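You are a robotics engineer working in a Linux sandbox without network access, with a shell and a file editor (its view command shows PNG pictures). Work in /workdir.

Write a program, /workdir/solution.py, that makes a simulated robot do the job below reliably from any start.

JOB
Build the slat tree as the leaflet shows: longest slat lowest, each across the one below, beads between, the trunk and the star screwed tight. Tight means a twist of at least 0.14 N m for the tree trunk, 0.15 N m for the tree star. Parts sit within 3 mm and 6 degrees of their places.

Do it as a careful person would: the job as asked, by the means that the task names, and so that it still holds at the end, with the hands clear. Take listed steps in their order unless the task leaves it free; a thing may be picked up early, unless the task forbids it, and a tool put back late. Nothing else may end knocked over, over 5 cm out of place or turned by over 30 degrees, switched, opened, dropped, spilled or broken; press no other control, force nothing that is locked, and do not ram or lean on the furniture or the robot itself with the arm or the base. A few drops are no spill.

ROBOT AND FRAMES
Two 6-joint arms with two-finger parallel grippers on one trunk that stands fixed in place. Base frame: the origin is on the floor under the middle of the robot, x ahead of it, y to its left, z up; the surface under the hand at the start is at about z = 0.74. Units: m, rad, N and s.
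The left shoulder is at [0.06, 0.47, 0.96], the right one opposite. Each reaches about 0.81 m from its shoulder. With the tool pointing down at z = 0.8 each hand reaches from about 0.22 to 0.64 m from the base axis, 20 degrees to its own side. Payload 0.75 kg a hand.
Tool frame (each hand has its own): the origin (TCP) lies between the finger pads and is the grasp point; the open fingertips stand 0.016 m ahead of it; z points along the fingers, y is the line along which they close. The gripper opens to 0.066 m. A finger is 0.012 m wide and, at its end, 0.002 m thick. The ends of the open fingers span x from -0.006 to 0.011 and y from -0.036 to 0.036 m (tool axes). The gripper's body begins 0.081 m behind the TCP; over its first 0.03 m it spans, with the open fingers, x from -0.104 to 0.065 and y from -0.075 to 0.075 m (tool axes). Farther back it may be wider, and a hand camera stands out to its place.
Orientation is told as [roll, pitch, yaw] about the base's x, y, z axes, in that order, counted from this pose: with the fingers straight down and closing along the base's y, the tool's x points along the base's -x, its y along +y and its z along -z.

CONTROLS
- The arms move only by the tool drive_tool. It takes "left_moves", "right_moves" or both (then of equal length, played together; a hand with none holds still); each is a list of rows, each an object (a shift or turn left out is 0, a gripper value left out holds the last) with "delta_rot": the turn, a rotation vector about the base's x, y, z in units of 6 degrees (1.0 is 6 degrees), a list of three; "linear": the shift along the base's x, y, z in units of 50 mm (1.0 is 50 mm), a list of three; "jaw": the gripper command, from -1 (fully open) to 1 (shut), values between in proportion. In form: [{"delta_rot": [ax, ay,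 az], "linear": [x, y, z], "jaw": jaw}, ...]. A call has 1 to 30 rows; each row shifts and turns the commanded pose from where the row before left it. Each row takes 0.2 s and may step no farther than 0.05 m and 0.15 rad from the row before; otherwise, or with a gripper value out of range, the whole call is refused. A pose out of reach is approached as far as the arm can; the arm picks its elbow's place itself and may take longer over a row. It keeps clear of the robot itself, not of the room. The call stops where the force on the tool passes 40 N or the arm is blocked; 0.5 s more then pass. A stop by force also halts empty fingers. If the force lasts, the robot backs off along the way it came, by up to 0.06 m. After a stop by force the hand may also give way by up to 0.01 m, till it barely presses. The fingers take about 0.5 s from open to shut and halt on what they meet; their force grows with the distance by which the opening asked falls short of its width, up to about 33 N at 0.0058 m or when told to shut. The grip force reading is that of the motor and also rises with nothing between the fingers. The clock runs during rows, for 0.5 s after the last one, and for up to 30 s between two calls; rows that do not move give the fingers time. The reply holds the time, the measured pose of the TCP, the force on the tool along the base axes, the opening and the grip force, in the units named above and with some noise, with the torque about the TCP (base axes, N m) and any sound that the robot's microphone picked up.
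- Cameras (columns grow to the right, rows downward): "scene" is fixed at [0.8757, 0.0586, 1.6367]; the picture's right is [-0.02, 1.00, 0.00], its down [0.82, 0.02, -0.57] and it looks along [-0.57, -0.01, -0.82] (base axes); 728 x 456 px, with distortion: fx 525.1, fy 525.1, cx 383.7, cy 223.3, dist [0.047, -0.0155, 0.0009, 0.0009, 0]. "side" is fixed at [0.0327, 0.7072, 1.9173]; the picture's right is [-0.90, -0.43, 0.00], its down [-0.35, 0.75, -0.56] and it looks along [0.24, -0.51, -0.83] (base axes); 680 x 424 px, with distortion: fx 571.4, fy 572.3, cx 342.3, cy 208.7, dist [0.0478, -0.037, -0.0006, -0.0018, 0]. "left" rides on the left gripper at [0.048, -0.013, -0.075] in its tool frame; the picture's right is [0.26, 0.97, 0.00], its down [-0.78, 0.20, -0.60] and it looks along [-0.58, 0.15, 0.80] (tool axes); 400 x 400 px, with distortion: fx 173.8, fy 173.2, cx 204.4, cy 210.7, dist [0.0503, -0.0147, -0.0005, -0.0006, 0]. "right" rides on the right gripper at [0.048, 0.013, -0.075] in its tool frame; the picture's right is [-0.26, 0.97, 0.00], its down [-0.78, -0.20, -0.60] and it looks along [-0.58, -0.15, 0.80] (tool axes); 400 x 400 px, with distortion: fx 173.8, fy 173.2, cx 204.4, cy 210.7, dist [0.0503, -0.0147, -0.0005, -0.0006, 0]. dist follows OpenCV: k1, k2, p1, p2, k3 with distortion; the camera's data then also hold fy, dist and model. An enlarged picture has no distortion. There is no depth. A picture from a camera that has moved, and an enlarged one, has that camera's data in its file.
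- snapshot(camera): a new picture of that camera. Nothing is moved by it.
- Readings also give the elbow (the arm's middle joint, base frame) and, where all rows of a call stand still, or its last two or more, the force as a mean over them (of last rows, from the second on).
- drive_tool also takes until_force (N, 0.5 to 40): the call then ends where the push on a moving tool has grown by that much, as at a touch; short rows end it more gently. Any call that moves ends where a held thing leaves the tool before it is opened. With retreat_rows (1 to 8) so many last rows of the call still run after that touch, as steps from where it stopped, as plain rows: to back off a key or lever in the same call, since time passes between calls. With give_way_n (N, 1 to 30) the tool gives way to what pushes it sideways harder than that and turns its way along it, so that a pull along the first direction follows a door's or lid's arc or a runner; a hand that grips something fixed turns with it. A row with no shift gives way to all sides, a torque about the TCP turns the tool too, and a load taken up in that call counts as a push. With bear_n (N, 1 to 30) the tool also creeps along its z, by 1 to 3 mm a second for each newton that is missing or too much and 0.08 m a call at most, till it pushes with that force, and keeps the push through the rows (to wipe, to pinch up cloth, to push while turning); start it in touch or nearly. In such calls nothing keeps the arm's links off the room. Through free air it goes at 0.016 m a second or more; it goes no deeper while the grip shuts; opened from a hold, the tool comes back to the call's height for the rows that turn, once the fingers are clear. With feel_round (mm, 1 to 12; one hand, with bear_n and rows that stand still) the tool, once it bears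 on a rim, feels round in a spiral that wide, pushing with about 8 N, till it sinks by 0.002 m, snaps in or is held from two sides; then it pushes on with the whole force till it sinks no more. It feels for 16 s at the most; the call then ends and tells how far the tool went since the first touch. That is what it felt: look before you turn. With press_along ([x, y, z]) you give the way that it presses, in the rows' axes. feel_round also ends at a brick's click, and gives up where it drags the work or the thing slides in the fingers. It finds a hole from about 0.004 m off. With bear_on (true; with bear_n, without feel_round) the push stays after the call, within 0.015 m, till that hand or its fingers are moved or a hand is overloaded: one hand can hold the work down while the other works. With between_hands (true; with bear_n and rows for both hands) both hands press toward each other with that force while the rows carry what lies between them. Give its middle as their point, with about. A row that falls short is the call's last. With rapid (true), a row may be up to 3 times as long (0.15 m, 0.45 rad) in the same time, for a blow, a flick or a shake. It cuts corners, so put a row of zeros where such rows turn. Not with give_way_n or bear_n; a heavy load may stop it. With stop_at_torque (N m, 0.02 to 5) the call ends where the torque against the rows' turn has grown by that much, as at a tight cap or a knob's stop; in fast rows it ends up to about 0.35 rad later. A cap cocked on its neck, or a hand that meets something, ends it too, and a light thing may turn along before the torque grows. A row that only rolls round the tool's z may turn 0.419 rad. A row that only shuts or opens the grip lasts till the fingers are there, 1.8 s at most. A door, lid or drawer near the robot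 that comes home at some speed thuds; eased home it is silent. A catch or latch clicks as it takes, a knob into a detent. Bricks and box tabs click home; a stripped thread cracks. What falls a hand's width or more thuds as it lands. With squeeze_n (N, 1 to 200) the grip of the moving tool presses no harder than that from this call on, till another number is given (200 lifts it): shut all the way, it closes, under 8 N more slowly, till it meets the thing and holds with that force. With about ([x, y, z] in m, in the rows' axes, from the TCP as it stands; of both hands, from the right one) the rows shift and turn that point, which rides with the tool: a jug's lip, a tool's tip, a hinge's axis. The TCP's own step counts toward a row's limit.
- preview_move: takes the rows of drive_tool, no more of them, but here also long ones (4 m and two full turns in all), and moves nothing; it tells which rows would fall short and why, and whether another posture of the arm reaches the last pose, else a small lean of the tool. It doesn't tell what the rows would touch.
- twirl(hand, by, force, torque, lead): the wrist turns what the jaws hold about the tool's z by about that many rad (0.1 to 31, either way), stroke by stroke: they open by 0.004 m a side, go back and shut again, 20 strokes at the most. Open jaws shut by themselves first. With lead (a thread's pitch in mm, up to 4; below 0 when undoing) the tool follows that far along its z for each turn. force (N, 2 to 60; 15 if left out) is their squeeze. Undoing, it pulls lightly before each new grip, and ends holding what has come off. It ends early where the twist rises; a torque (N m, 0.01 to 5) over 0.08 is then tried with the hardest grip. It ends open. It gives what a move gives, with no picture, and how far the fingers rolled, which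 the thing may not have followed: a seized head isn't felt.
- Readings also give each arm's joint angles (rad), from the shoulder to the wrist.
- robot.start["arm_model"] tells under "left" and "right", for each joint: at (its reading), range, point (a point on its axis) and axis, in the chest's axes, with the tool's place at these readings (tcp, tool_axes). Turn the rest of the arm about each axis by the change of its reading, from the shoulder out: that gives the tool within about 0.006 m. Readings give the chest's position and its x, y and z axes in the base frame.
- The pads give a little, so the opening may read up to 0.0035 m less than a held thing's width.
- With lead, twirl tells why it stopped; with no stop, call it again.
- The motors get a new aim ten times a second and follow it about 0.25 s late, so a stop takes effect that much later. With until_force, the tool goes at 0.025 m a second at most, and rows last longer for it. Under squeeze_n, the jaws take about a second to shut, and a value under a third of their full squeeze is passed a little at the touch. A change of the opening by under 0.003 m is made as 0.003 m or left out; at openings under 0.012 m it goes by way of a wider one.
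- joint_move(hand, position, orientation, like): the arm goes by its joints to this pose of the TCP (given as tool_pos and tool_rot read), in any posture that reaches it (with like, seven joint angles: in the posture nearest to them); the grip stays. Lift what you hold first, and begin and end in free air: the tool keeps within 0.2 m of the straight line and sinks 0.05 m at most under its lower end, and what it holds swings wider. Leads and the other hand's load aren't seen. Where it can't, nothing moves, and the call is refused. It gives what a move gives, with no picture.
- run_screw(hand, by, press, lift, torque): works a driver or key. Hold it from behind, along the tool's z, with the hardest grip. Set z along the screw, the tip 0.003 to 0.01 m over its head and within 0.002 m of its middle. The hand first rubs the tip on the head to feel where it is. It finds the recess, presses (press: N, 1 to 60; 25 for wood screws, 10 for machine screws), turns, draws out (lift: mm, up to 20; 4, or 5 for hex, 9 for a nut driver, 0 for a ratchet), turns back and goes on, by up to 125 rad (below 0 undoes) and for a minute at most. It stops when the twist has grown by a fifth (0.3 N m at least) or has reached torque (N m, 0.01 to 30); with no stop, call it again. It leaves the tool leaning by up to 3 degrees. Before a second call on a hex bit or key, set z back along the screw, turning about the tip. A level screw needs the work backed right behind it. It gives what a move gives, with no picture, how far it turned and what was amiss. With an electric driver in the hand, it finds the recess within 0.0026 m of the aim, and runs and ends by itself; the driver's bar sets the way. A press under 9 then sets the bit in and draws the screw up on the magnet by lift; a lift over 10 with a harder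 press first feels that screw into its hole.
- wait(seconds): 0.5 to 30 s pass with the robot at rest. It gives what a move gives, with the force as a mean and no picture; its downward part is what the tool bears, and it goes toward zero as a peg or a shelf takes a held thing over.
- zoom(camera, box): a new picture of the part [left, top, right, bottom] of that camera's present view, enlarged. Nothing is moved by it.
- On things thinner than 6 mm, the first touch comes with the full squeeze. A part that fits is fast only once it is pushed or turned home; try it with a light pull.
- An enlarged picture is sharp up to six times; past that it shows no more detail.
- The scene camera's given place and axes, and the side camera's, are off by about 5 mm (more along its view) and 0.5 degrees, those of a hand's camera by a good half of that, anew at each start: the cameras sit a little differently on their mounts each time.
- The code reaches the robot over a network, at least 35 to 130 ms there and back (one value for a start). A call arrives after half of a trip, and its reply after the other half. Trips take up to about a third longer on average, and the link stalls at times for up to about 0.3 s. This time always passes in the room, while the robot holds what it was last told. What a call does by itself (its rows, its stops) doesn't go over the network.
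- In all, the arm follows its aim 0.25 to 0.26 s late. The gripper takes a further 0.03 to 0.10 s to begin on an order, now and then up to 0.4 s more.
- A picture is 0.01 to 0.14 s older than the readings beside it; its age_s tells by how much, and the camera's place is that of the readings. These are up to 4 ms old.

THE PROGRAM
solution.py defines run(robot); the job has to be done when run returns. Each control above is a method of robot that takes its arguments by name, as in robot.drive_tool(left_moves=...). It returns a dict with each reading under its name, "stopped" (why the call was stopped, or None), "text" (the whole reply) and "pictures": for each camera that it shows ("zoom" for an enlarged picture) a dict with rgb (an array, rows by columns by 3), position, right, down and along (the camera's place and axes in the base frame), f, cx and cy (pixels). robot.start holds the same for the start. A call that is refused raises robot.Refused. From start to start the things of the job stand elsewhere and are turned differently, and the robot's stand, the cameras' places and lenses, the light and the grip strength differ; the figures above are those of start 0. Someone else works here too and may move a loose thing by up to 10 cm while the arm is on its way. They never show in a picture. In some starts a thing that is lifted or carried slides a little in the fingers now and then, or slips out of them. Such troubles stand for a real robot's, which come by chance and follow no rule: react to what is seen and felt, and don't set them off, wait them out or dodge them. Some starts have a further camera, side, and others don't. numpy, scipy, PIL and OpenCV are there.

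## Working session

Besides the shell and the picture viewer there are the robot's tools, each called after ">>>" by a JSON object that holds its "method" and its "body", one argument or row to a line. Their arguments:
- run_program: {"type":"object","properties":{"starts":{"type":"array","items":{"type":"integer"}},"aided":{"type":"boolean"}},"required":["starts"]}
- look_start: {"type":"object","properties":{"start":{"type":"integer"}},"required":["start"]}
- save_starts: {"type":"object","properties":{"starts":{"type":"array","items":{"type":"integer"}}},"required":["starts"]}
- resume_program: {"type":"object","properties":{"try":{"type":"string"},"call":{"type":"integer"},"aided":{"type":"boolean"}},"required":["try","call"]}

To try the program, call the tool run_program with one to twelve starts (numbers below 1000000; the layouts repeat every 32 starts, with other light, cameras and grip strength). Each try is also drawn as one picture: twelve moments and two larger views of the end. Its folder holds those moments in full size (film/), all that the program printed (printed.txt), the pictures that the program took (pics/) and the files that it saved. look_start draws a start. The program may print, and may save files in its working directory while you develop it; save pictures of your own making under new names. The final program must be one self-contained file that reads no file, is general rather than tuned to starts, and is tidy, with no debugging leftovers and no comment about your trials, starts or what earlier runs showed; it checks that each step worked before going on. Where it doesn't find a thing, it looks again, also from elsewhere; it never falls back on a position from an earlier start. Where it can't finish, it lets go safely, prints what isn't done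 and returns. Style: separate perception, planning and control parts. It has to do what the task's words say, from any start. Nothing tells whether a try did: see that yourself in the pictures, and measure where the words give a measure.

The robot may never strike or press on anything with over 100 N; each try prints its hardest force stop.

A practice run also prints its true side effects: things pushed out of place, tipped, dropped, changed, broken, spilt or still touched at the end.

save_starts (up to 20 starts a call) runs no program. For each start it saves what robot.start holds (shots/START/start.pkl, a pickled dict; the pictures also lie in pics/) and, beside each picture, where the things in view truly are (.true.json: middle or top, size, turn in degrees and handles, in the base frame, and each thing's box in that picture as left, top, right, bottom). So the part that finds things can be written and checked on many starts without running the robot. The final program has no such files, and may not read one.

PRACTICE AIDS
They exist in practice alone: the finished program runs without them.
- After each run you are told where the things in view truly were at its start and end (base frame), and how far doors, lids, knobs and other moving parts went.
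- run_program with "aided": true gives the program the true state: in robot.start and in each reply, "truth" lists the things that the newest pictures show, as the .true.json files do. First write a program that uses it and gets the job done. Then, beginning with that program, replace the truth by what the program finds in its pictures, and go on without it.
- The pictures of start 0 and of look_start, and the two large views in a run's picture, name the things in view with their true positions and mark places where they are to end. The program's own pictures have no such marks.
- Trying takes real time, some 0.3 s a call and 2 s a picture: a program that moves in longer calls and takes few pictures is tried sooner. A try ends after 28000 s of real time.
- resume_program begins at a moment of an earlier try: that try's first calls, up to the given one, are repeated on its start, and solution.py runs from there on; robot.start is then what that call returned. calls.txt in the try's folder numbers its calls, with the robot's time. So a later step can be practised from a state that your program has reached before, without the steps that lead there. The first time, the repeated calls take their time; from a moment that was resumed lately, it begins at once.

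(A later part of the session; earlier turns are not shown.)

View /workdir/dev/a.png

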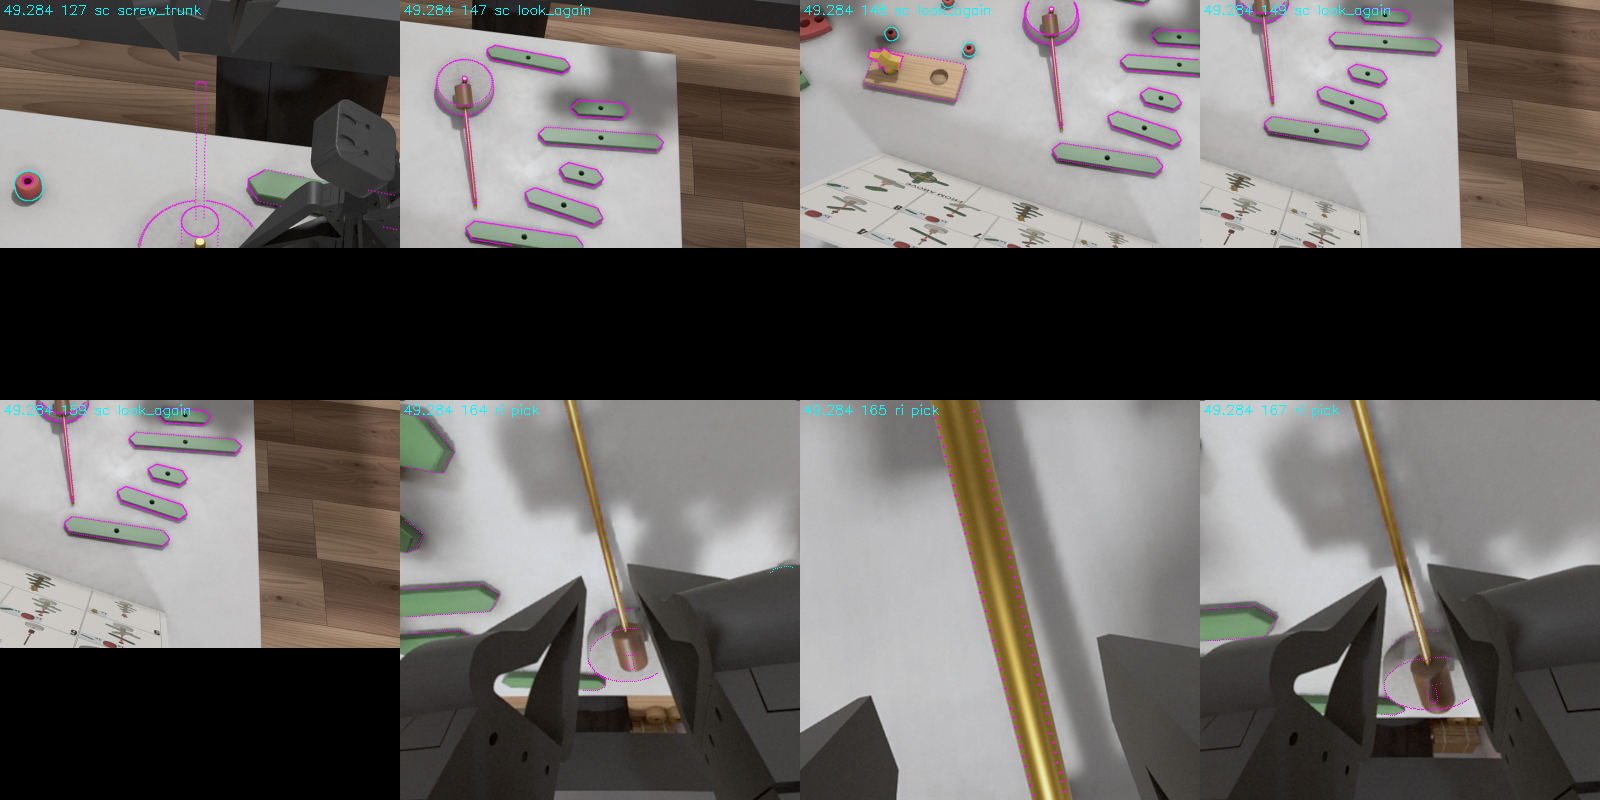

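```bash
cd /workdir; cat src/42_plan.py
```

```text
# ======================================================================================
# Planning, 2: grasps, stances and places
# ======================================================================================

HOVER = 35 * MM
PRESS_GAP, PRESSING_TIPS = 14 * MM, (8 * MM, 0, FINGERTIP)
ANY_YAW = np.arange(24) * 15 * DEG
LEANS = np.array([0, 15, -15, 25, -25, 35, -35, 43, 50]) * DEG
# The hand's opening, the part's width in it, and the heights of the fingertips and of the part's top.
HOLDS = {'slat': (42 * MM, SLAT_WIDTH, 2 * MM, SLAT_HEIGHT),
         'bead': (38 * MM, 2 * BEAD_RADIUS, 2 * MM, BEAD_HEIGHT),
         'base': (30 * MM, 7.7 * MM, BASE_HEIGHT + 2 * MM, STUD_TOP),
         'trunk': (30 * MM, 2 * ROD_RADIUS, TRUNK_HEIGHT - 46 * MM, TRUNK_HEIGHT),
         'star': (42 * MM, STAR_THICKNESS, 29 * MM, STAR_HEIGHT)}
# Out at the end of the reach a flat part may be taken askew (turn, roll): the fingers set it straight.
SKEWS = {'slat': [(s * a, t * b) for a, b in ((0, 7), (0, 11), (0, 15), (10, 0), (10, 7), (14, 11)) for s in (-1, 1) for t in (-1, 1)],
         'star': [(s * a, t * b) for a, b in ((14, 0), (28, 0), (28, 6), (36, 8)) for s in (-1, 1) for t in (-1, 1)]}
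# Where on its axis a lying part is pinched, and its width there.
GIRDLES = {'bead': (BEAD_HEIGHT / 2, 2 * BEAD_RADIUS), 'trunk': (100 * MM, 2 * ROD_RADIUS), 'star': (47.6 * MM, 53 * MM)}
BACK_TO_TCP = frame((0, 0, -PAD))
# Viewpoints of the left hand (x, y, z, turn). The short tour tells the arm's errors apart; the long one leaves nothing unseen.
SHORT_TOUR = [(0.33, 0.25, 1.0, -50), (0.36, 0.3, 0.93, 0), (0.35, 0.13, 0.98, 50), (0.3, 0.1, 0.9, 115)]
LONG_TOUR = [(x, y, 1.02, yaw) for x, y, yaw in ((0.22, 0.15, 50), (0.25, 0, 100), (0.24, 0.02, 10), (0.24, 0.27, 0), (0.4, 0.3, -70),
                                                 (0.47, 0.3, 0), (0.46, 0.12, 10), (0.38, -0.02, 30), (0.46, 0.12, 120), (0.36, 0.3, 130))]


def pinch_rise(lean):
    """How far the pinch lies above the lowest corner of the fingertips."""
    return (FINGERTIP - PAD) * np.cos(lean) + 7 * MM * abs(np.sin(lean))


class Grasp:
    """A hand's pose at an upright part, and the part's pose in the hand once that is shut."""

    def __init__(self, hand, thing, yaw, lean, offset=0.0, skew=0.0, roll=0.0):
        self.hand, self.thing, self.style, self.roll = hand, thing, (hand.name, lean, offset), roll
        self.opening, self.width, tips, top = HOLDS[thing.kind]
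        self.hover = top - tips + HOVER
        if roll and thing.kind == 'slat':       # the upper fingertip must still reach down the slat's side
            self.opening, tips = self.width + 10 * MM + 40 * MM * abs(skew), 0.7 * MM
        pinch = np.array([offset, 0, tips + pinch_rise(lean)])
        self.grip = inverse(frame(pinch, tool_axes(0, lean)) @ BACK_TO_TCP)
        self.local = frame(turn_z(yaw) @ pinch + UP * self.opening / 2 * abs(np.sin(roll)),
                           turn_z(skew) @ turn_x(roll) @ tool_axes(yaw, lean)) @ BACK_TO_TCP
        self.cost = 0.5 * abs(lean) + 12 * abs(offset) + 3 * abs(skew) + 6 * abs(roll)

    def pose(self, rise=0.0):
        return shifted(self.thing.pose() @ self.local, rise * UP)

    def approach(self):
        return [self.pose(rise) for rise in np.linspace(self.hover, 0, 2 + int(self.hover / (25 * MM)))]


class SideGrasp(Grasp):
    """A grasp of a lying part. The fingers lean toward its underside, which for a bead may be either end."""

    def __init__(self, hand, thing, lean, flipped):
        self.hand, self.thing, self.style, self.roll, self.cost = hand, thing, (hand.name, lean, 0.0), 0.0, 0.0
        height, self.width = GIRDLES[thing.kind]
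        self.opening, self.hover = min(self.width + 20 * MM, FULL_GAP), 55 * MM
        pose = thing.pose() @ (frame((0, 0, BEAD_HEIGHT), turn_x(np.pi)) if flipped else np.eye(4))
        pinch, yaw = carry(pose, (0, 0, height)), np.arctan2(-pose[1, 2], -pose[0, 2])
        pinch[2] = max(pinch[2], TABLE_Z + 1.5 * MM + pinch_rise(lean))
        tool = frame(pinch, tool_axes(yaw + np.pi * (lean < 0), lean)) @ BACK_TO_TCP
        self.local, self.grip = inverse(thing.pose()) @ tool, inverse(tool) @ pose


class Rake(Grasp):
    """A corner of the shut fingertips in the hole of a part that lies too near the deck, leaning away from that."""

    WAY = np.array([75 * MM, 0, 0])

    def __init__(self, hand, thing, turned, lean):
        self.hand, self.thing, self.style, self.cost = hand, thing, (hand.name, lean, 0.0), abs(turned) + abs(abs(lean) - 39 * DEG)
        self.opening, self.hover = 0.0, 45 * MM
        axes, half = tool_axes(turned + np.pi * (lean > 0), lean), HOLDS[thing.kind][3] / 2
        top = thing.above(half) + (BEAD_RADIUS if thing.lying() else half) * UP
        self.local = inverse(thing.pose()) @ frame(top - axes @ (np.sign(lean) * 6 * MM, 0, FINGERTIP), axes)

    def pose(self, rise=0.0):
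        return shifted(super().pose(rise), (0.8 * rise, 0, 0))


class Target:
    """Where a load has to come down: on a point, with one of some headings, and how deep from there."""

    def __init__(self, point, yaws=ANY_YAW, depth=0.0, spared=(), upright=False, screwed=False, tilt=np.eye(3)):
        self.point, self.yaws, self.depth, self.spared, self.tilt = point, yaws, depth, spared, tilt
        self.upright, self.screwed = upright, screwed      # to be held from above; to be turned clockwise then
        self.offset = np.zeros(3)

    def pose(self, yaw, rise=0.0):
        return frame(self.point() + self.offset + rise * UP, turn_z(yaw) @ self.tilt)

    def sunk(self, load):
        return self.point()[2] - load.place()[2]


def press_pose(base, yaw, lean):
    """Both fingertips on the base's top, near the rim."""
    axes = tool_axes(yaw, lean)
    return frame(base.above(BASE_HEIGHT) - 38 * MM * level(yaw) - axes @ PRESSING_TIPS, axes)


def press_approach(base, yaw, lean):
    pose = press_pose(base, yaw, lean)
    return [shifted(pose, MM * (up * UP - back * level(yaw))) for up, back in ((35, 55), (14, 10), (7, 2), (2, 0))]


def collar_pose(base, yaw, lean, back=0.0):
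    return frame(base.above(BASE_HEIGHT + 20 * MM), tool_axes(yaw, lean)) @ frame((0, 0, -back))


class Planner:
    def __init__(self, scene):
        self.scene, self.hands = scene, scene.world.hands
        self.work_spot, self.parkings = None, {}
        self.tried = Counter()      # things and their styles of grasp, so that a repeat may differ

    def lowering(self, hand, thing, grip, target, start=None):
        """The cost, the heading and the depth of the best way down to a target with a load."""
        if target.upright and slant(grip) > 8 * DEG:
            return np.inf, None, None
        space = Space(self.scene, Body(hand, HOLDS[thing.kind][1], thing, grip), target.spared)
        rises = np.r_[HOVER, HOVER / 2, -np.linspace(0, target.depth, int(np.ceil(target.depth / (10 * MM))) + 1)]
        options, best = [], (np.inf, None, None)
        for yaw in target.yaws:
            q = hand.joints_for(target.pose(yaw, HOVER) @ inverse(grip))
            if start is not None and target.screwed and slant(grip) < 8 * DEG:
                options.append((strain(q), abs(q[5] + 2.4), yaw))
            else:
                options.append((strain(q), 0 if start is None else 0.4 * np.abs(q - start)[3:].max(), yaw))
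        for least, detour, yaw in sorted(options, key=lambda option: option[0] + option[1]):
            if least + detour >= best[0]:
                break
            costs = space.costs([target.pose(yaw, rise) @ inverse(grip) for rise in rises])
            if len(costs) >= min(len(rises), 6):
                depth = -rises[len(costs) - 1]
                cost = max(costs[:3]) + detour + 15 * max(0.0, target.depth - depth - 45 * MM)
                best = min(best, (cost, yaw, depth), key=lambda option: option[0])
        return best

    def grasps(self, thing, hands):
        if thing.lying():
            return [SideGrasp(hand, thing, lean, flipped) for hand in hands for lean in np.r_[LEANS, -DEG, 56 * DEG]
                    for flipped in {False, thing.kind == 'bead'}]
        flat = thing.kind in SKEWS
        offsets = [d for d in np.array([0, 20, -20, 38, -38]) * MM if abs(d) <= max(0, thing.length / 2 - 35 * MM)]
        skews = np.array([(0, 0)] + sorted(set(SKEWS.get(thing.kind, [])))) * DEG
        return [Grasp(hand, thing, yaw, lean, offset, *skew) for hand in hands for lean in LEANS
                for yaw in ((0, np.pi) if flat else ANY_YAW) for offset in offsets for skew in skews]

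    def best_grasp(self, options, use=lambda grasp: 0.0, spared=(), rivals=None):
        """The cheapest of some grasps, counting the cost of what is to be done with it; or None."""
        ranked = sorted(((grasp.cost + strain(grasp.hand.joints_for(grasp.pose())), grasp) for grasp in options),
                        key=lambda option: option[0])
        best, best_cost, uses, spaces = None, np.inf, {}, {}
        for least, grasp in ranked:
            if least >= best_cost:
                break
            if least + uses.get(grasp.style, 0) >= best_cost:
                continue
            key = grasp.hand, grasp.opening
            if key not in spaces:
                spaces[key] = Space(self.scene, Body(*key), (grasp.thing, *spared), rivals)
            cost = grasp.cost + spaces[key].cost(grasp.approach())
            if cost < best_cost:
                if grasp.style not in uses:
                    uses[grasp.style] = use(grasp)
                if cost + uses[grasp.style] < best_cost:
                    best, best_cost = grasp, cost + uses[grasp.style]
        return best

    def grasp_for(self, thing, target, hands):
        """A grasp that serves the target, else one by which the part can be laid where another does."""
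        options = self.grasps(thing, [hand for hand in self.hands if not hand.load()])
        for grasp in options:
            grasp.cost += 0.3 * self.tried[thing, grasp.style]
        direct = target and self.best_grasp([grasp for grasp in options if grasp.hand in hands],
                                            lambda grasp: self.lowering(grasp.hand, thing, grasp.grip, target)[0])
        return direct or self.best_grasp(
            options, lambda grasp: 0 if self.resting_place(grasp.hand, thing, grasp.grip, target, hands) else np.inf)

    def squaring(self, slat, angle, tree):
        """A grasp of a threaded slat that turns it about the trunk by an angle as the fingers shut."""
        options = [Grasp(hand, slat, yaw, lean, offset) for hand in self.hands for yaw in (0, np.pi) for lean in LEANS
                   for offset in np.array([0, 15, -15, 28, -28, 42, -42, 56, -56]) * MM if abs(offset) < slat.length / 2 - 16 * MM]
        top = max(part.above(HOLDS[part.kind][3])[2] for part in tree)
        for grasp in options:
            grasp.local = frame(axes=turn_z(angle)) @ grasp.local
            grasp.hover = max(grasp.hover, top - slat.place()[2] + 20 * MM)
        return self.best_grasp(options, spared=[thing for thing in tree if thing.place()[2] < slat.place()[2]])

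    def raking(self, thing):
        options = [Rake(hand, thing, turned * DEG, lean * DEG) for hand in self.hands if not hand.load()
                   for turned in (0, 12, -12) for lean in (30, 39, 48, -30, -39, -48)]
        return self.best_grasp(options, lambda rake: Space(self.scene, Body(rake.hand, rake.opening), [thing]).cost(
            [shifted(rake.pose(), share * Rake.WAY) for share in (0.5, 1)]))

    def free_places(self, thing):
        """Poses on the table, amid the kit's other parts and clear of them, of the work and of strange things."""
        marks, own = self.scene.marks(), balls_of(thing.kind, thing.length)
        low, high = np.maximum(marks.min(0), (0.27, -1)), marks.max(0)
        others = np.vstack([other.balls() for other in self.scene.world.things if other is not thing]
                           + [np.r_[self.work_spot, TABLE_Z, 0.085], self.scene.clutter])
        for x in np.arange(low[0], high[0], 0.02):
            for y in np.arange(low[1], high[1], 0.02):
                for yaw in ANY_YAW[::2]:
                    balls = carry_balls(resting((x, y), yaw), own)
                    places = balls[:, :2]
                    if (cdist(places, others[:, :2]) - balls[:, 3:] - others[:, 3]).min() < 18 * MM:
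                        continue
                    if (places >= low).all() and (places <= high).all() and (places[:, 0] < far_side(marks, places[:, 1])).all():
                        yield resting((x, y), yaw)

    def resting_place(self, hand, thing, grip, target=None, hands=()):
        """A target on the table for a load, from where a grasp serves the true target; or None.

        A bead that is held from the side may be set on its rim, from where it tips upright.
        """
        seconds = [Grasp(other, thing, 0, lean) for other in hands for lean in LEANS] if target else []
        seconds = [(grasp.cost + self.lowering(grasp.hand, thing, grasp.grip, target)[0], grasp) for grasp in seconds]
        seconds = sorted((option for option in seconds if option[0] < np.inf), key=lambda option: option[0])[:3]
        steepest = 56 * DEG if grip[0, 2] < 0 else 35 * DEG
        tipping = np.clip(slant(grip) - steepest + 10 * DEG, 0, 35 * DEG) if thing.kind == 'bead' and slant(grip) > steepest else 0
        tilt, options = turn(tipping * unit(np.cross(UP, grip[2, :3]))), []
        for pose in self.free_places(thing):
            cost = strain(hand.joints_for(pose @ frame(axes=tilt) @ inverse(grip))) + 2 * norm(pose[:2, 3] - thing.place()[:2])
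            cost += 10 * max(0.0, 0.16 - norm(pose[:2, 3] - self.work_spot))
            if cost < np.inf and not target:
                options.append((cost, pose, None, None))
            for use, grasp in seconds if cost < np.inf else []:
                for yaw in (0, np.pi) if thing.kind in SKEWS else ANY_YAW[::3]:
                    again = pose @ frame(axes=turn_z(yaw)) @ grasp.local
                    options.append((cost + use + strain(grasp.hand.joints_for(again)), pose, grasp, again))
        for cost, pose, grasp, again in sorted(options, key=lambda option: option[0])[:300]:
            place = Target((pose[:3, 3] + 9 * MM * np.sin(tipping) * UP).copy, [heading(pose)], tilt=tilt)
            if cost < np.inf and self.lowering(hand, thing, grip, place)[0] < np.inf and (
                    grasp is None or Space(self.scene, Body(grasp.hand, grasp.opening), [thing]).cost(
                        [shifted(again, grasp.hover * UP), again]) < 1.5):
                return place
        return None

    def choose_work_spot(self, base):
        """Where both hands reach the tree's top, on the table and with room around it."""
        left, right = self.hands
        others = [(thing, thing.balls()) for thing in self.scene.world.things if thing is not base]
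        front = max(0.32, self.scene.marks()[:, 0].min() + 0.018)

        def cost(spot):
            point = np.r_[spot, TABLE_Z]
            total = 200 * max(0, right.distance(point) - 0.515) + 8 * max(0, left.distance(point) - 0.57)
            total += 20 * max(0, 0.47 - right.distance(point)) + 6 * max(0, 0.34 - spot[0])
            for thing, balls in others:
                room = (np.linalg.norm(balls[:, :2] - spot, axis=1) - balls[:, 3]).min() - BASE_RADIUS
                if thing.kind in ('bead', 'slat'):
                    total += 0.6 * (room < 12 * MM) + 5 * np.clip(50 * MM - room, 0, 40 * MM)
                else:
                    total += 30 * max(0, (30 if thing.kind == 'holder' else 75) * MM - room)
            return total + 0.3 * (norm(spot - base.place()[:2]) > 1 * MM)

        spots = [np.array([x, y]) for x in front + np.arange(0, 0.09, 0.01) for y in np.arange(-0.14, 0.05, 0.01)]
        self.work_spot = min(spots + [base.place()[:2]], key=cost)

    def tree_balls(self):
        """The room that the tree will take."""
        foot = np.r_[self.work_spot, TABLE_Z]
        return np.vstack([carry_balls(frame(foot), balls_of('base', 0)), np.c_[foot + rings([(0.07, 0.075)], 14), np.full(14, 0.022)],
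                          [np.r_[foot + z * UP, radius] for z, radius in ((0.11, 0.06), (0.15, 0.045), (0.19, 0.03))]])

    def in_the_way(self):
        """The beads and slats that lie where the base is to stand, or that the tree would bar from the hands."""
        def barred(thing):
            balls = thing.balls()
            room = (np.linalg.norm(balls[:, :2] - self.work_spot, axis=1) - balls[:, 3]).min() - BASE_RADIUS
            return room < 10 * MM or (room < 0.12 and not self.best_grasp(self.grasps(thing, self.hands), rivals=self.tree_balls()))

        return [thing for thing in self.scene.world.things if thing.kind in ('bead', 'slat') and thing.parent is None and barred(thing)]

    def presses(self, hand, base):
        """Costs, headings and leans with which a hand can hold the base down, the best first."""
        space, azimuth = Space(self.scene, Body(hand, PRESS_GAP), [base]), hand.azimuth(base.place())
        options = [(space.cost(press_approach(base, azimuth + turned, lean)) + 4 * lean + abs(turned), azimuth + turned, lean)
                   for turned in np.arange(-48, 49, 4) * DEG for lean in (56 * DEG, 61 * DEG)]
        return sorted(option for option in options if option[0] < np.inf)

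    def first_heading(self, hand, base, slat, tip):
        """A heading of the lowest slat that lets a hand thread both ways and later reach the base between them."""
        grips = [inverse(Grasp(hand, slat, yaw, lean).local) for lean in LEANS for yaw in (0, np.pi)]

        def threading(yaw):
            return min([4] + [strain(hand.joints_for(frame(tip + HOVER * UP, turn_z(yaw)) @ inverse(grip))) for grip in grips])

        options = [(cost + 8 * abs(off) + threading(yaw + off + 45 * DEG) + threading(yaw + off - 45 * DEG), yaw + off)
                   for cost, yaw, _ in self.presses(hand, base) for off in (-3 * DEG, 0, 3 * DEG)]
        return min(options, default=(0, hand.azimuth(tip)))[1] + 45 * DEG

    def collar_stroke(self, hand, base, trunk, rivals):
        """Heading, lean and sweep of a clockwise stroke on the trunk's collar, or None."""
        space = Space(self.scene, Body(hand, 42 * MM), [base, trunk], rivals)
        best = np.inf, None
        for lean in np.array([56, 52, -48]) * DEG:
            for sweep in np.array([36, 24]) * DEG:
                for yaw in hand.azimuth(base.place()) + np.arange(-40, 100, 8) * DEG + (lean < 0) * np.pi:
                    poses = [collar_pose(base, yaw, lean, back) for back in (0.07, 0.035, 0)]
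                    poses += [collar_pose(base, yaw - share * sweep, lean) for share in (0.33, 0.67, 1)]
                    poses += [collar_pose(base, yaw - sweep, lean, back) for back in (0.035, 0.07)]
                    cost = space.cost(poses) - 2 * sweep + 0.5 * (lean < 0)
                    if cost < best[0]:
                        best = cost, (yaw, lean, sweep)
        return best[1]

    def parking(self, hand):
        """A pose high over the table's edge that hides little from the fixed cameras."""
        table = np.stack(np.meshgrid(np.arange(0.22, 0.62, 0.03), np.arange(-0.3, 0.34, 0.03), [TABLE_Z]), -1).reshape(-1, 3)

        def hiding(pose):
            balls, total = Body(hand, FULL_GAP).balls(hand.joints_for(pose)), 0.0
            for name in self.scene.fixed:
                gaps, along = ray_gaps(self.scene.cameras[name].given[:3, 3], table, balls[:, :3])
                total += ((gaps < balls[:, 3] + 10 * MM) & (along < 1)).any(1).mean() * (1 if name == 'scene' else 0.3)
            return total

        if hand not in self.parkings:
            places = np.array([(0.22, 0.27, 1.03), (0.17, 0.2, 1.03), (0.3, 0.3, 1.12), (0.36, 0.45, 1.02)]) * (1, hand.side, 1)
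            poses = [frame(place, tool_axes(hand.azimuth(place), 0)) for place in places]
            self.parkings[hand] = poses[np.argmin([hiding(pose) + 0.03 * (k > 0) for k, pose in enumerate(poses)])]
        return self.parkings[hand]

    def standby(self, hand, point, rivals):
        """A pose that faces the point and keeps well clear of the other arm's balls."""
        space = Space(self.scene, Body.of(hand) if hand.load() else Body(hand, FULL_GAP), rivals=rivals, travelling=True)
        for distance in (0.24, 0.29, 0.35):
            for turned in np.array([25, 45, 5]) * DEG:
                yaw = hand.azimuth(point) - hand.side * turned
                pose = frame(np.r_[point[:2], 0.96] - distance * level(yaw), tool_axes(yaw, 12 * DEG))
                q = hand.joints_for(pose)
                if strain(q) < np.inf and space.gaps(q).min() > 30 * MM:
                    return pose
        return self.parking(hand)

    def route(self, hand, pose):
        """The stops on a way through free air, with as much room as is to be had; or None."""
        routes = (Router(self.scene, hand, hand.joints_for(pose), room).route() for room in (TRAVEL_ROOM, 12 * MM, 7 * MM))
        return next(filter(None, routes), None)

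    def viewpoints(self, hand, tour):
        """The poses of a tour that the hand can get to, each from where it then is."""
        for x, y, z, yaw in tour:
            pose = frame((x, y * hand.side, z), tool_axes(-yaw * hand.side * DEG, 0))
            q = hand.joints_for(pose)
            if strain(q) < np.inf and Space.for_travel(self.scene, hand).gaps(q).min() > 12 * MM and self.route(hand, pose):
                yield pose
```

```bash
cd /workdir; cat src/50_control.py; sed -n 1,165p src/40_space.py
```

```text
# ======================================================================================
# Control, 1: one arm
# ======================================================================================


class Setback(Exception):
    """Something didn't go as planned. The job looks again and repeats the step."""


def line(start, end, step):
    """Poses on the straight way between two, without the first, at most a step apart."""
    shift, rotation = end[:3, 3] - start[:3, 3], turn_vector(end[:3, :3] @ start[:3, :3].T)
    count = int(max(1, np.ceil(norm(shift) / step), np.ceil(norm(rotation) / (4 * step))))
    return [frame(start[:3, 3] + k / count * shift, turn(k / count * rotation) @ start[:3, :3]) for k in range(1, count + 1)]


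def row(start, end):
    return {'linear': ((end[:3, 3] - start[:3, 3]) / (50 * MM)).tolist(),
            'delta_rot': (turn_vector(end[:3, :3] @ start[:3, :3].T) / (6 * DEG)).tolist()}


STILL = {'linear': [0.0, 0.0, 0.0]}


class Hand(HandModel):
    """Moves one arm. A joint that turns back is first led across the dead band of its friction."""

    SAG = np.array([0, -15, -10, 0, 4, 0]) / 1000
    DRAG = np.array([2.2, 12, 9, 3.5, 5, 2]) / 1000

    def __init__(self, robot, world, name):
        super().__init__(world, name, robot.start)
        self.robot, self.sense = robot, np.zeros(6)
        self.aim = POINTING_DOWN        # the commanded axes
        self.lag = np.zeros(3)          # how far the command lies beyond what the tool presses on
        self.way_out, self.opening = [], FULL_GAP
        self.twist = self.push = 0.0

    def drive(self, rows, **options):
        """Plays rows. With a stop on torque, tells whether they ended there or twisted a part out of the fingers."""
        for first in range(0, len(rows), 30):
            part = rows[first:first + 30]
            reply = self.robot.drive_tool(**{self.name + '_moves': part}, **options)
            for hand in self.world.hands:
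                hand.take_reply(reply)
            self.twist, self.push = float(reply[self.name + '_ft_torque'][2]), float(reply[self.name + '_contact_force'][2])
            for step in part:
                self.aim = turn(6 * DEG * np.array(step.get('delta_rot', (0, 0, 0)))) @ self.aim
            for hand in self.world.hands if reply['stopped'] else ():       # a stop drops both hands' commands
                hand.sense, hand.aim, hand.lag = np.zeros(6), hand.reading[:3, :3], np.zeros(3)
            for hand in self.world.hands:
                load = hand.load()
                if load and hand.gap < 0.4 * HOLDS[load.kind][1]:
                    self.world.forget(load)
                    raise Setback(f'the {load.kind} slipped out of the {hand.name} hand')
            if reply['stopped'] and 'stop_at_torque' in options and ('torque' in reply['stopped'] or self.gap < 2 * MM):
                return True
            if reply['stopped']:
                raise Setback(f'the {self.name} hand was stopped: {reply["stopped"]}')
        return False

    def command(self, q=None):
        """The pose that has to be commanded for the joints to rest at some readings, or where they are."""
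        return self.chain.pose((self.arm.read if q is None else q) + self.SAG + self.DRAG * self.sense)

    def follow(self, path):
        """Takes the joints through a list of readings."""
        rows, last, command = [], self.arm.read, self.command()
        for q in path:
            self.sense, last = np.clip(self.sense + (q - last) / 0.0005, -1, 1), q
            for pose in line(command, self.command(q), 0.036):
                rows.append(row(command, pose))
                command = pose
        self.drive(rows + [STILL] * 2)

    def slide(self, *poses, step=10 * MM):
        ends = (self.pose(),) + poses
        self.follow([self.joints_for(pose) for a, b in zip(ends, poses) for pose in line(a, b, step)])

    def swing(self, stops):
        path = []
        for a, b in zip([self.arm.read] + stops, stops):
            count = int(np.ceil(np.abs((b - a) / [0.08, 0.08, 0.08, 0.12, 0.12, 0.12]).max())) + 2
            path += [a + (b - a) * (1 - np.cos(k / count * np.pi)) / 2 for k in range(1, count + 1)]
        self.follow(path)

    def nudge(self, shift, step=2.5 * MM):
        """A short straight shift. Only the waist is led, since the other joints keep their sense."""
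        across = level(self.arm.read[0] + np.pi / 2)
        sideways, lead = shift @ across, np.zeros(3)
        if abs(sideways) < 0.3 * MM:
            shift = shift - sideways * across
        else:
            lead = (np.sign(sideways) - self.sense[0]) * self.DRAG[0] * self.distance(self.tool.place()) * across
            self.sense[0] = np.sign(sideways)
        count, before = int(np.ceil(norm(shift) / step + 1e-6)), self.arm.read
        self.drive([row(np.eye(4), frame(shift / count + (k == 0) * lead)) for k in range(count)] + [STILL] * 2)
        moved = self.arm.read - before
        self.sense[1:] = np.where(np.abs(moved) > 0.004, np.sign(moved), self.sense)[1:]

    def miss(self, pose, point):
        """How far a point that rides with the tool is from where a pose of the tool would have it."""
        return carry(pose, point) - carry(self.pose(), point)

    def sink(self, pose, point=(0, 0, PAD)):
        """Nudges down to a pose, again where friction holds the arm short of its height, but not against a stop."""
        for _ in range(3):
            if self.push < 16:
                self.nudge(self.miss(pose, point))
            if self.miss(pose, point)[2] > -1.5 * MM:
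                break

    def press(self, shift):
        """Moves the command on against what the tool may touch; the soft joints make that a push."""
        before = self.tool.place()
        self.lag = self.lag + shift
        self.nudge(shift)
        self.lag = self.lag - (self.tool.place() - before)

    def bear(self, depth, slope=0.0):
        """Presses down, and by the slope forward, with the command about so far below the tool."""
        way = slope * unit(self.pose()[:3, 2] * (1, 1, 0)) - UP
        for _ in range(3):
            if abs(depth + self.lag[2]) > 3 * MM:
                self.press(min(depth + self.lag[2], 12 * MM) * way)

    def ease(self):
        lag, self.lag = self.lag, np.zeros(3)
        if norm(lag) > 2 * MM:
            self.nudge(-lag, 5 * MM)

    def grip(self, gap, **options):
        self.drive([{'jaw': float(np.clip(1 - 2 * gap / FULL_GAP, -1, 1))}], **options)

    def holds(self, width, squeeze=200):
        """Shuts the fingers and tells whether they met something of that width."""
        self.grip(0, squeeze_n=squeeze)
        return max(width - 5 * MM, 0.4 * width) < self.gap < width + 2.5 * MM

    def roll(self, angle, step=0.4, **options):
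        """Turns the last joint alone; positive is clockwise as the hand sees it."""
        if norm(turn_vector(self.aim @ self.reading[:3, :3].T)) > 5 * DEG:
            self.aim = self.command()[:3, :3]
        count, before = int(np.ceil(abs(angle) / step)), self.arm.read[5]
        stopped = self.drive([{'delta_rot': (self.aim[:, 2] * angle / count / (6 * DEG)).tolist()}] * count + [STILL], **options)
        self.way_out = [pose @ frame(axes=turn_z(self.arm.read[5] - before)) for pose in self.way_out]
        return stopped

    def leave(self):
        """Lets go of all but a load, and backs out into free air by the way noted on coming in."""
        self.ease()
        if self.way_out:
            if not self.load() and self.gap < self.opening - 3 * MM:
                self.grip(self.opening)
            way, self.way_out = self.way_out, []
            self.slide(*way)


# ======================================================================================
# Planning, 1: clearances and routes
# ======================================================================================

TRAVEL_ROOM = 18 * MM


def strain(q):
    """How awkward a posture is; infinite near a joint's end, the arm's full stretch or a straight wrist."""
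    if q[1] > -0.13 or not 0.38 < q[2] < 2.4 or not 0.25 < q[4] < 2.1 or np.abs(q).max() > 2.95:
        return np.inf
    return 25 * max(0, q[1] + 0.17) + 2 * max(0, 0.75 - q[2]) + 2 * max(0, 0.6 - q[4]) + 0.25 * abs(q[3]) + 0.08 * abs(q[5])


def level(yaw):
    return np.array([np.cos(yaw), np.sin(yaw), 0.0])


def far_side(marks, y):
    """How far out the table is known to be free; the leaflet may stand a little askew."""
    return (marks[:, 0] - 0.14 * np.abs(y[:, None] - marks[:, 1])).max(1)


def clearances(balls, others):
    """Each ball's distance from the nearest of some others."""
    return (cdist(balls[:, :3], others[:, :3]) - others[:, 3]).min(1) - balls[:, 3]


class Body:
    """An arm with its fingers at some opening and perhaps a load, as balls."""

    def __init__(self, hand, gap, load=None, grip=None):
        self.hand, self.load = hand, load
        fingers = np.repeat(FINGER_BALLS + (0, gap / 2, 0, 0), 2, axis=0)
        fingers[::2, 1] *= -1
        self.riders = fingers[::-1]
        if load is not None:
            self.riders = np.vstack([self.riders, carry_balls(grip, balls_of(load.kind, load.length))])

    @classmethod
    def of(cls, hand):
        load = hand.load()
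        return cls(hand, hand.gap, load, load and load.local)

    def balls(self, q):
        arm = self.hand.body_balls(q) + (0, 0, 0, 4 * MM)
        return np.vstack([arm, carry_balls(self.hand.arm.true_pose(q), self.riders)])


class Space:
    """The room as one body may use it. Past the farthest parts stands the leaflet, which leans back."""

    def __init__(self, scene, body, spared=(), rivals=None, travelling=False):
        """Fingertips and load may touch the spared things. Rivals are balls of the other arm."""
        self.body, self.hand, self.marks, self.rivals = body, body.hand, scene.marks(), rivals
        self.travelling = travelling
        pieces = [(None, DECK.planes)]
        for thing in scene.world.things:
            if thing is not body.load and thing.parent not in [hand.tool for hand in scene.world.hands]:
                pieces += [(thing, solid.planes @ inverse(thing.pose())) for solid in thing.solids]
        self.planes = np.concatenate([planes for _, planes in pieces])
        self.starts = np.cumsum([0] + [len(planes) for _, planes in pieces[:-1]])
        count = len(body.balls(self.hand.arm.read))
        self.first_load = count - len(body.riders) + 2 * len(FINGER_BALLS)
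        self.spared = np.outer(np.arange(count) >= self.first_load - 20, [thing in spared for thing, _ in pieces])

    @classmethod
    def for_travel(cls, scene, hand):
        other = hand.other()
        return cls(scene, Body.of(hand), rivals=Body.of(other).balls(other.arm.read), travelling=True)

    def gaps(self, q):
        """Each ball's distance from the nearest obstacle."""
        balls = self.body.balls(q)
        x, y, z, radii = balls.T
        things = np.maximum.reduceat(balls[:, :3] @ self.planes[:, :3].T + self.planes[:, 3], self.starts, axis=1)
        wall = far_side(self.marks, y) + 0.055 + 0.45 * (z - TABLE_Z)
        floor = z - TABLE_Z + (-12 * MM if self.travelling else 8 * MM)
        if not self.travelling:
            floor[self.first_load:] = np.inf
        gaps = np.minimum(np.where(self.spared, np.inf, things).min(1), np.minimum(wall - x, floor))
        if self.rivals is not None:
            gaps = np.minimum(gaps, clearances(balls, self.rivals) + radii)
        if self.travelling and self.body.load is not None:     # a load is kept over the table
            k = self.first_load
            gaps[k] = min(gaps[k], x[k] + radii[k] + 2 * TRAVEL_ROOM - self.marks[:, 0].min())
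        return gaps - radii

    def costs(self, poses):
        """Costs of a row of tool poses, as far as they are within reach and touch nothing."""
        costs, last = [], None
        for pose in poses:
            q = self.hand.joints_for(pose)
            if strain(q) == np.inf or (last is not None and np.abs(q - last).max() > 0.9):
                break
            room, last = self.gaps(q).min(), q
            if room < 2 * MM:
                break
            costs.append(strain(q) + max(0.0, 1 - room / (10 * MM)))
        return costs

    def cost(self, poses):
        costs = self.costs(poses)
        return max(costs) if len(costs) == len(poses) else np.inf


class Router:
    """Finds a way through free air as straight legs in joint space, by a lazy graph search."""

    LEVERS = np.array([0.6, 0.6, 0.5, 0.25, 0.25, 0.12])

    def __init__(self, scene, hand, goal, room):
        self.hand, self.ends, self.room, self.random = hand, [hand.arm.read, goal], room, scene.world.random
        self.space = Space.for_travel(scene, hand)
        self.limits = [(self.space.body.balls(q)[:, :3], self.space.gaps(q) - 2 * MM) for q in self.ends]

    def free(self, q):
        """Near either end a ball may have as little room as it has there."""
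        centres = self.space.body.balls(q)[:, :3]
        needed = [gaps + 0.1 * (self.room >= TRAVEL_ROOM) * np.linalg.norm(centres - there, axis=1) for there, gaps in self.limits]
        return (self.space.gaps(q) >= np.minimum(np.minimum(*needed), self.room)).all()

    def free_leg(self, a, b):
        count = int(np.abs(b - a) @ self.LEVERS / (15 * MM)) + 2
        return all(self.free(a + (b - a) * k / count) for k in self.random.permutation(np.arange(1, count)))

    def stops(self):
        stops = []
        for q in self.ends:
            pose = self.hand.arm.true_pose(q)
            stops += [self.hand.arm.joints_for(shifted(pose, rise * UP - back * level(q[0])))
                      for rise in (0.05, 0.12, 0.2, 0.28) for back in (0, 0.06, 0.14)]
            stops += [self.hand.arm.joints_for(shifted(pose, 0.012 * UP + 0.08 * level(k * np.pi / 4))) for k in range(8)]
            stops += [self.hand.arm.joints_for(frame(pose[:3, 3] + shift, turn_z(yaw) @ pose[:3, :3]))
                      for *shift, yaw in self.random.normal((0, 0, 0.05, 0), (0.05, 0.07, 0.04, 0.4), (40, 4))]
        for share in self.random.random(80):
            blend = (1 - share) * self.ends[0] + share * self.ends[1]
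            stops.append(blend + self.random.normal((0, -0.35, 0.1, 0, 0, 0), (0.3, 0.3, 0.35, 0.5, 0.4, 0.5)))
        return [q for q in stops if strain(q) < np.inf and self.free(q)]

    def route(self):
        """The stops on the way, with the goal, or None."""
        if clearances(self.space.body.balls(self.ends[1]), self.space.rivals).min() < -5 * MM:
            return None
        if self.free_leg(*self.ends):
            return self.ends[1:]
        stops, checked = np.array(self.ends + self.stops()), set()
        lengths = cdist(stops * self.LEVERS, stops * self.LEVERS) + 0.1
        lengths[0, 1] = lengths[1, 0] = np.inf
        while True:
            distances, before = dijkstra(lengths, indices=1, return_predecessors=True)
            if distances[0] == np.inf:
                return None
            way = [0]
            while way[-1] != 1:
                way.append(before[way[-1]])
            for a, b in zip(way, way[1:]):
                if (a, b) not in checked and not self.free_leg(stops[a], stops[b]):
                    lengths[a, b] = lengths[b, a] = np.inf
                    break
                checked.add((a, b))
            else:
                return list(stops[way[1:]])
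```

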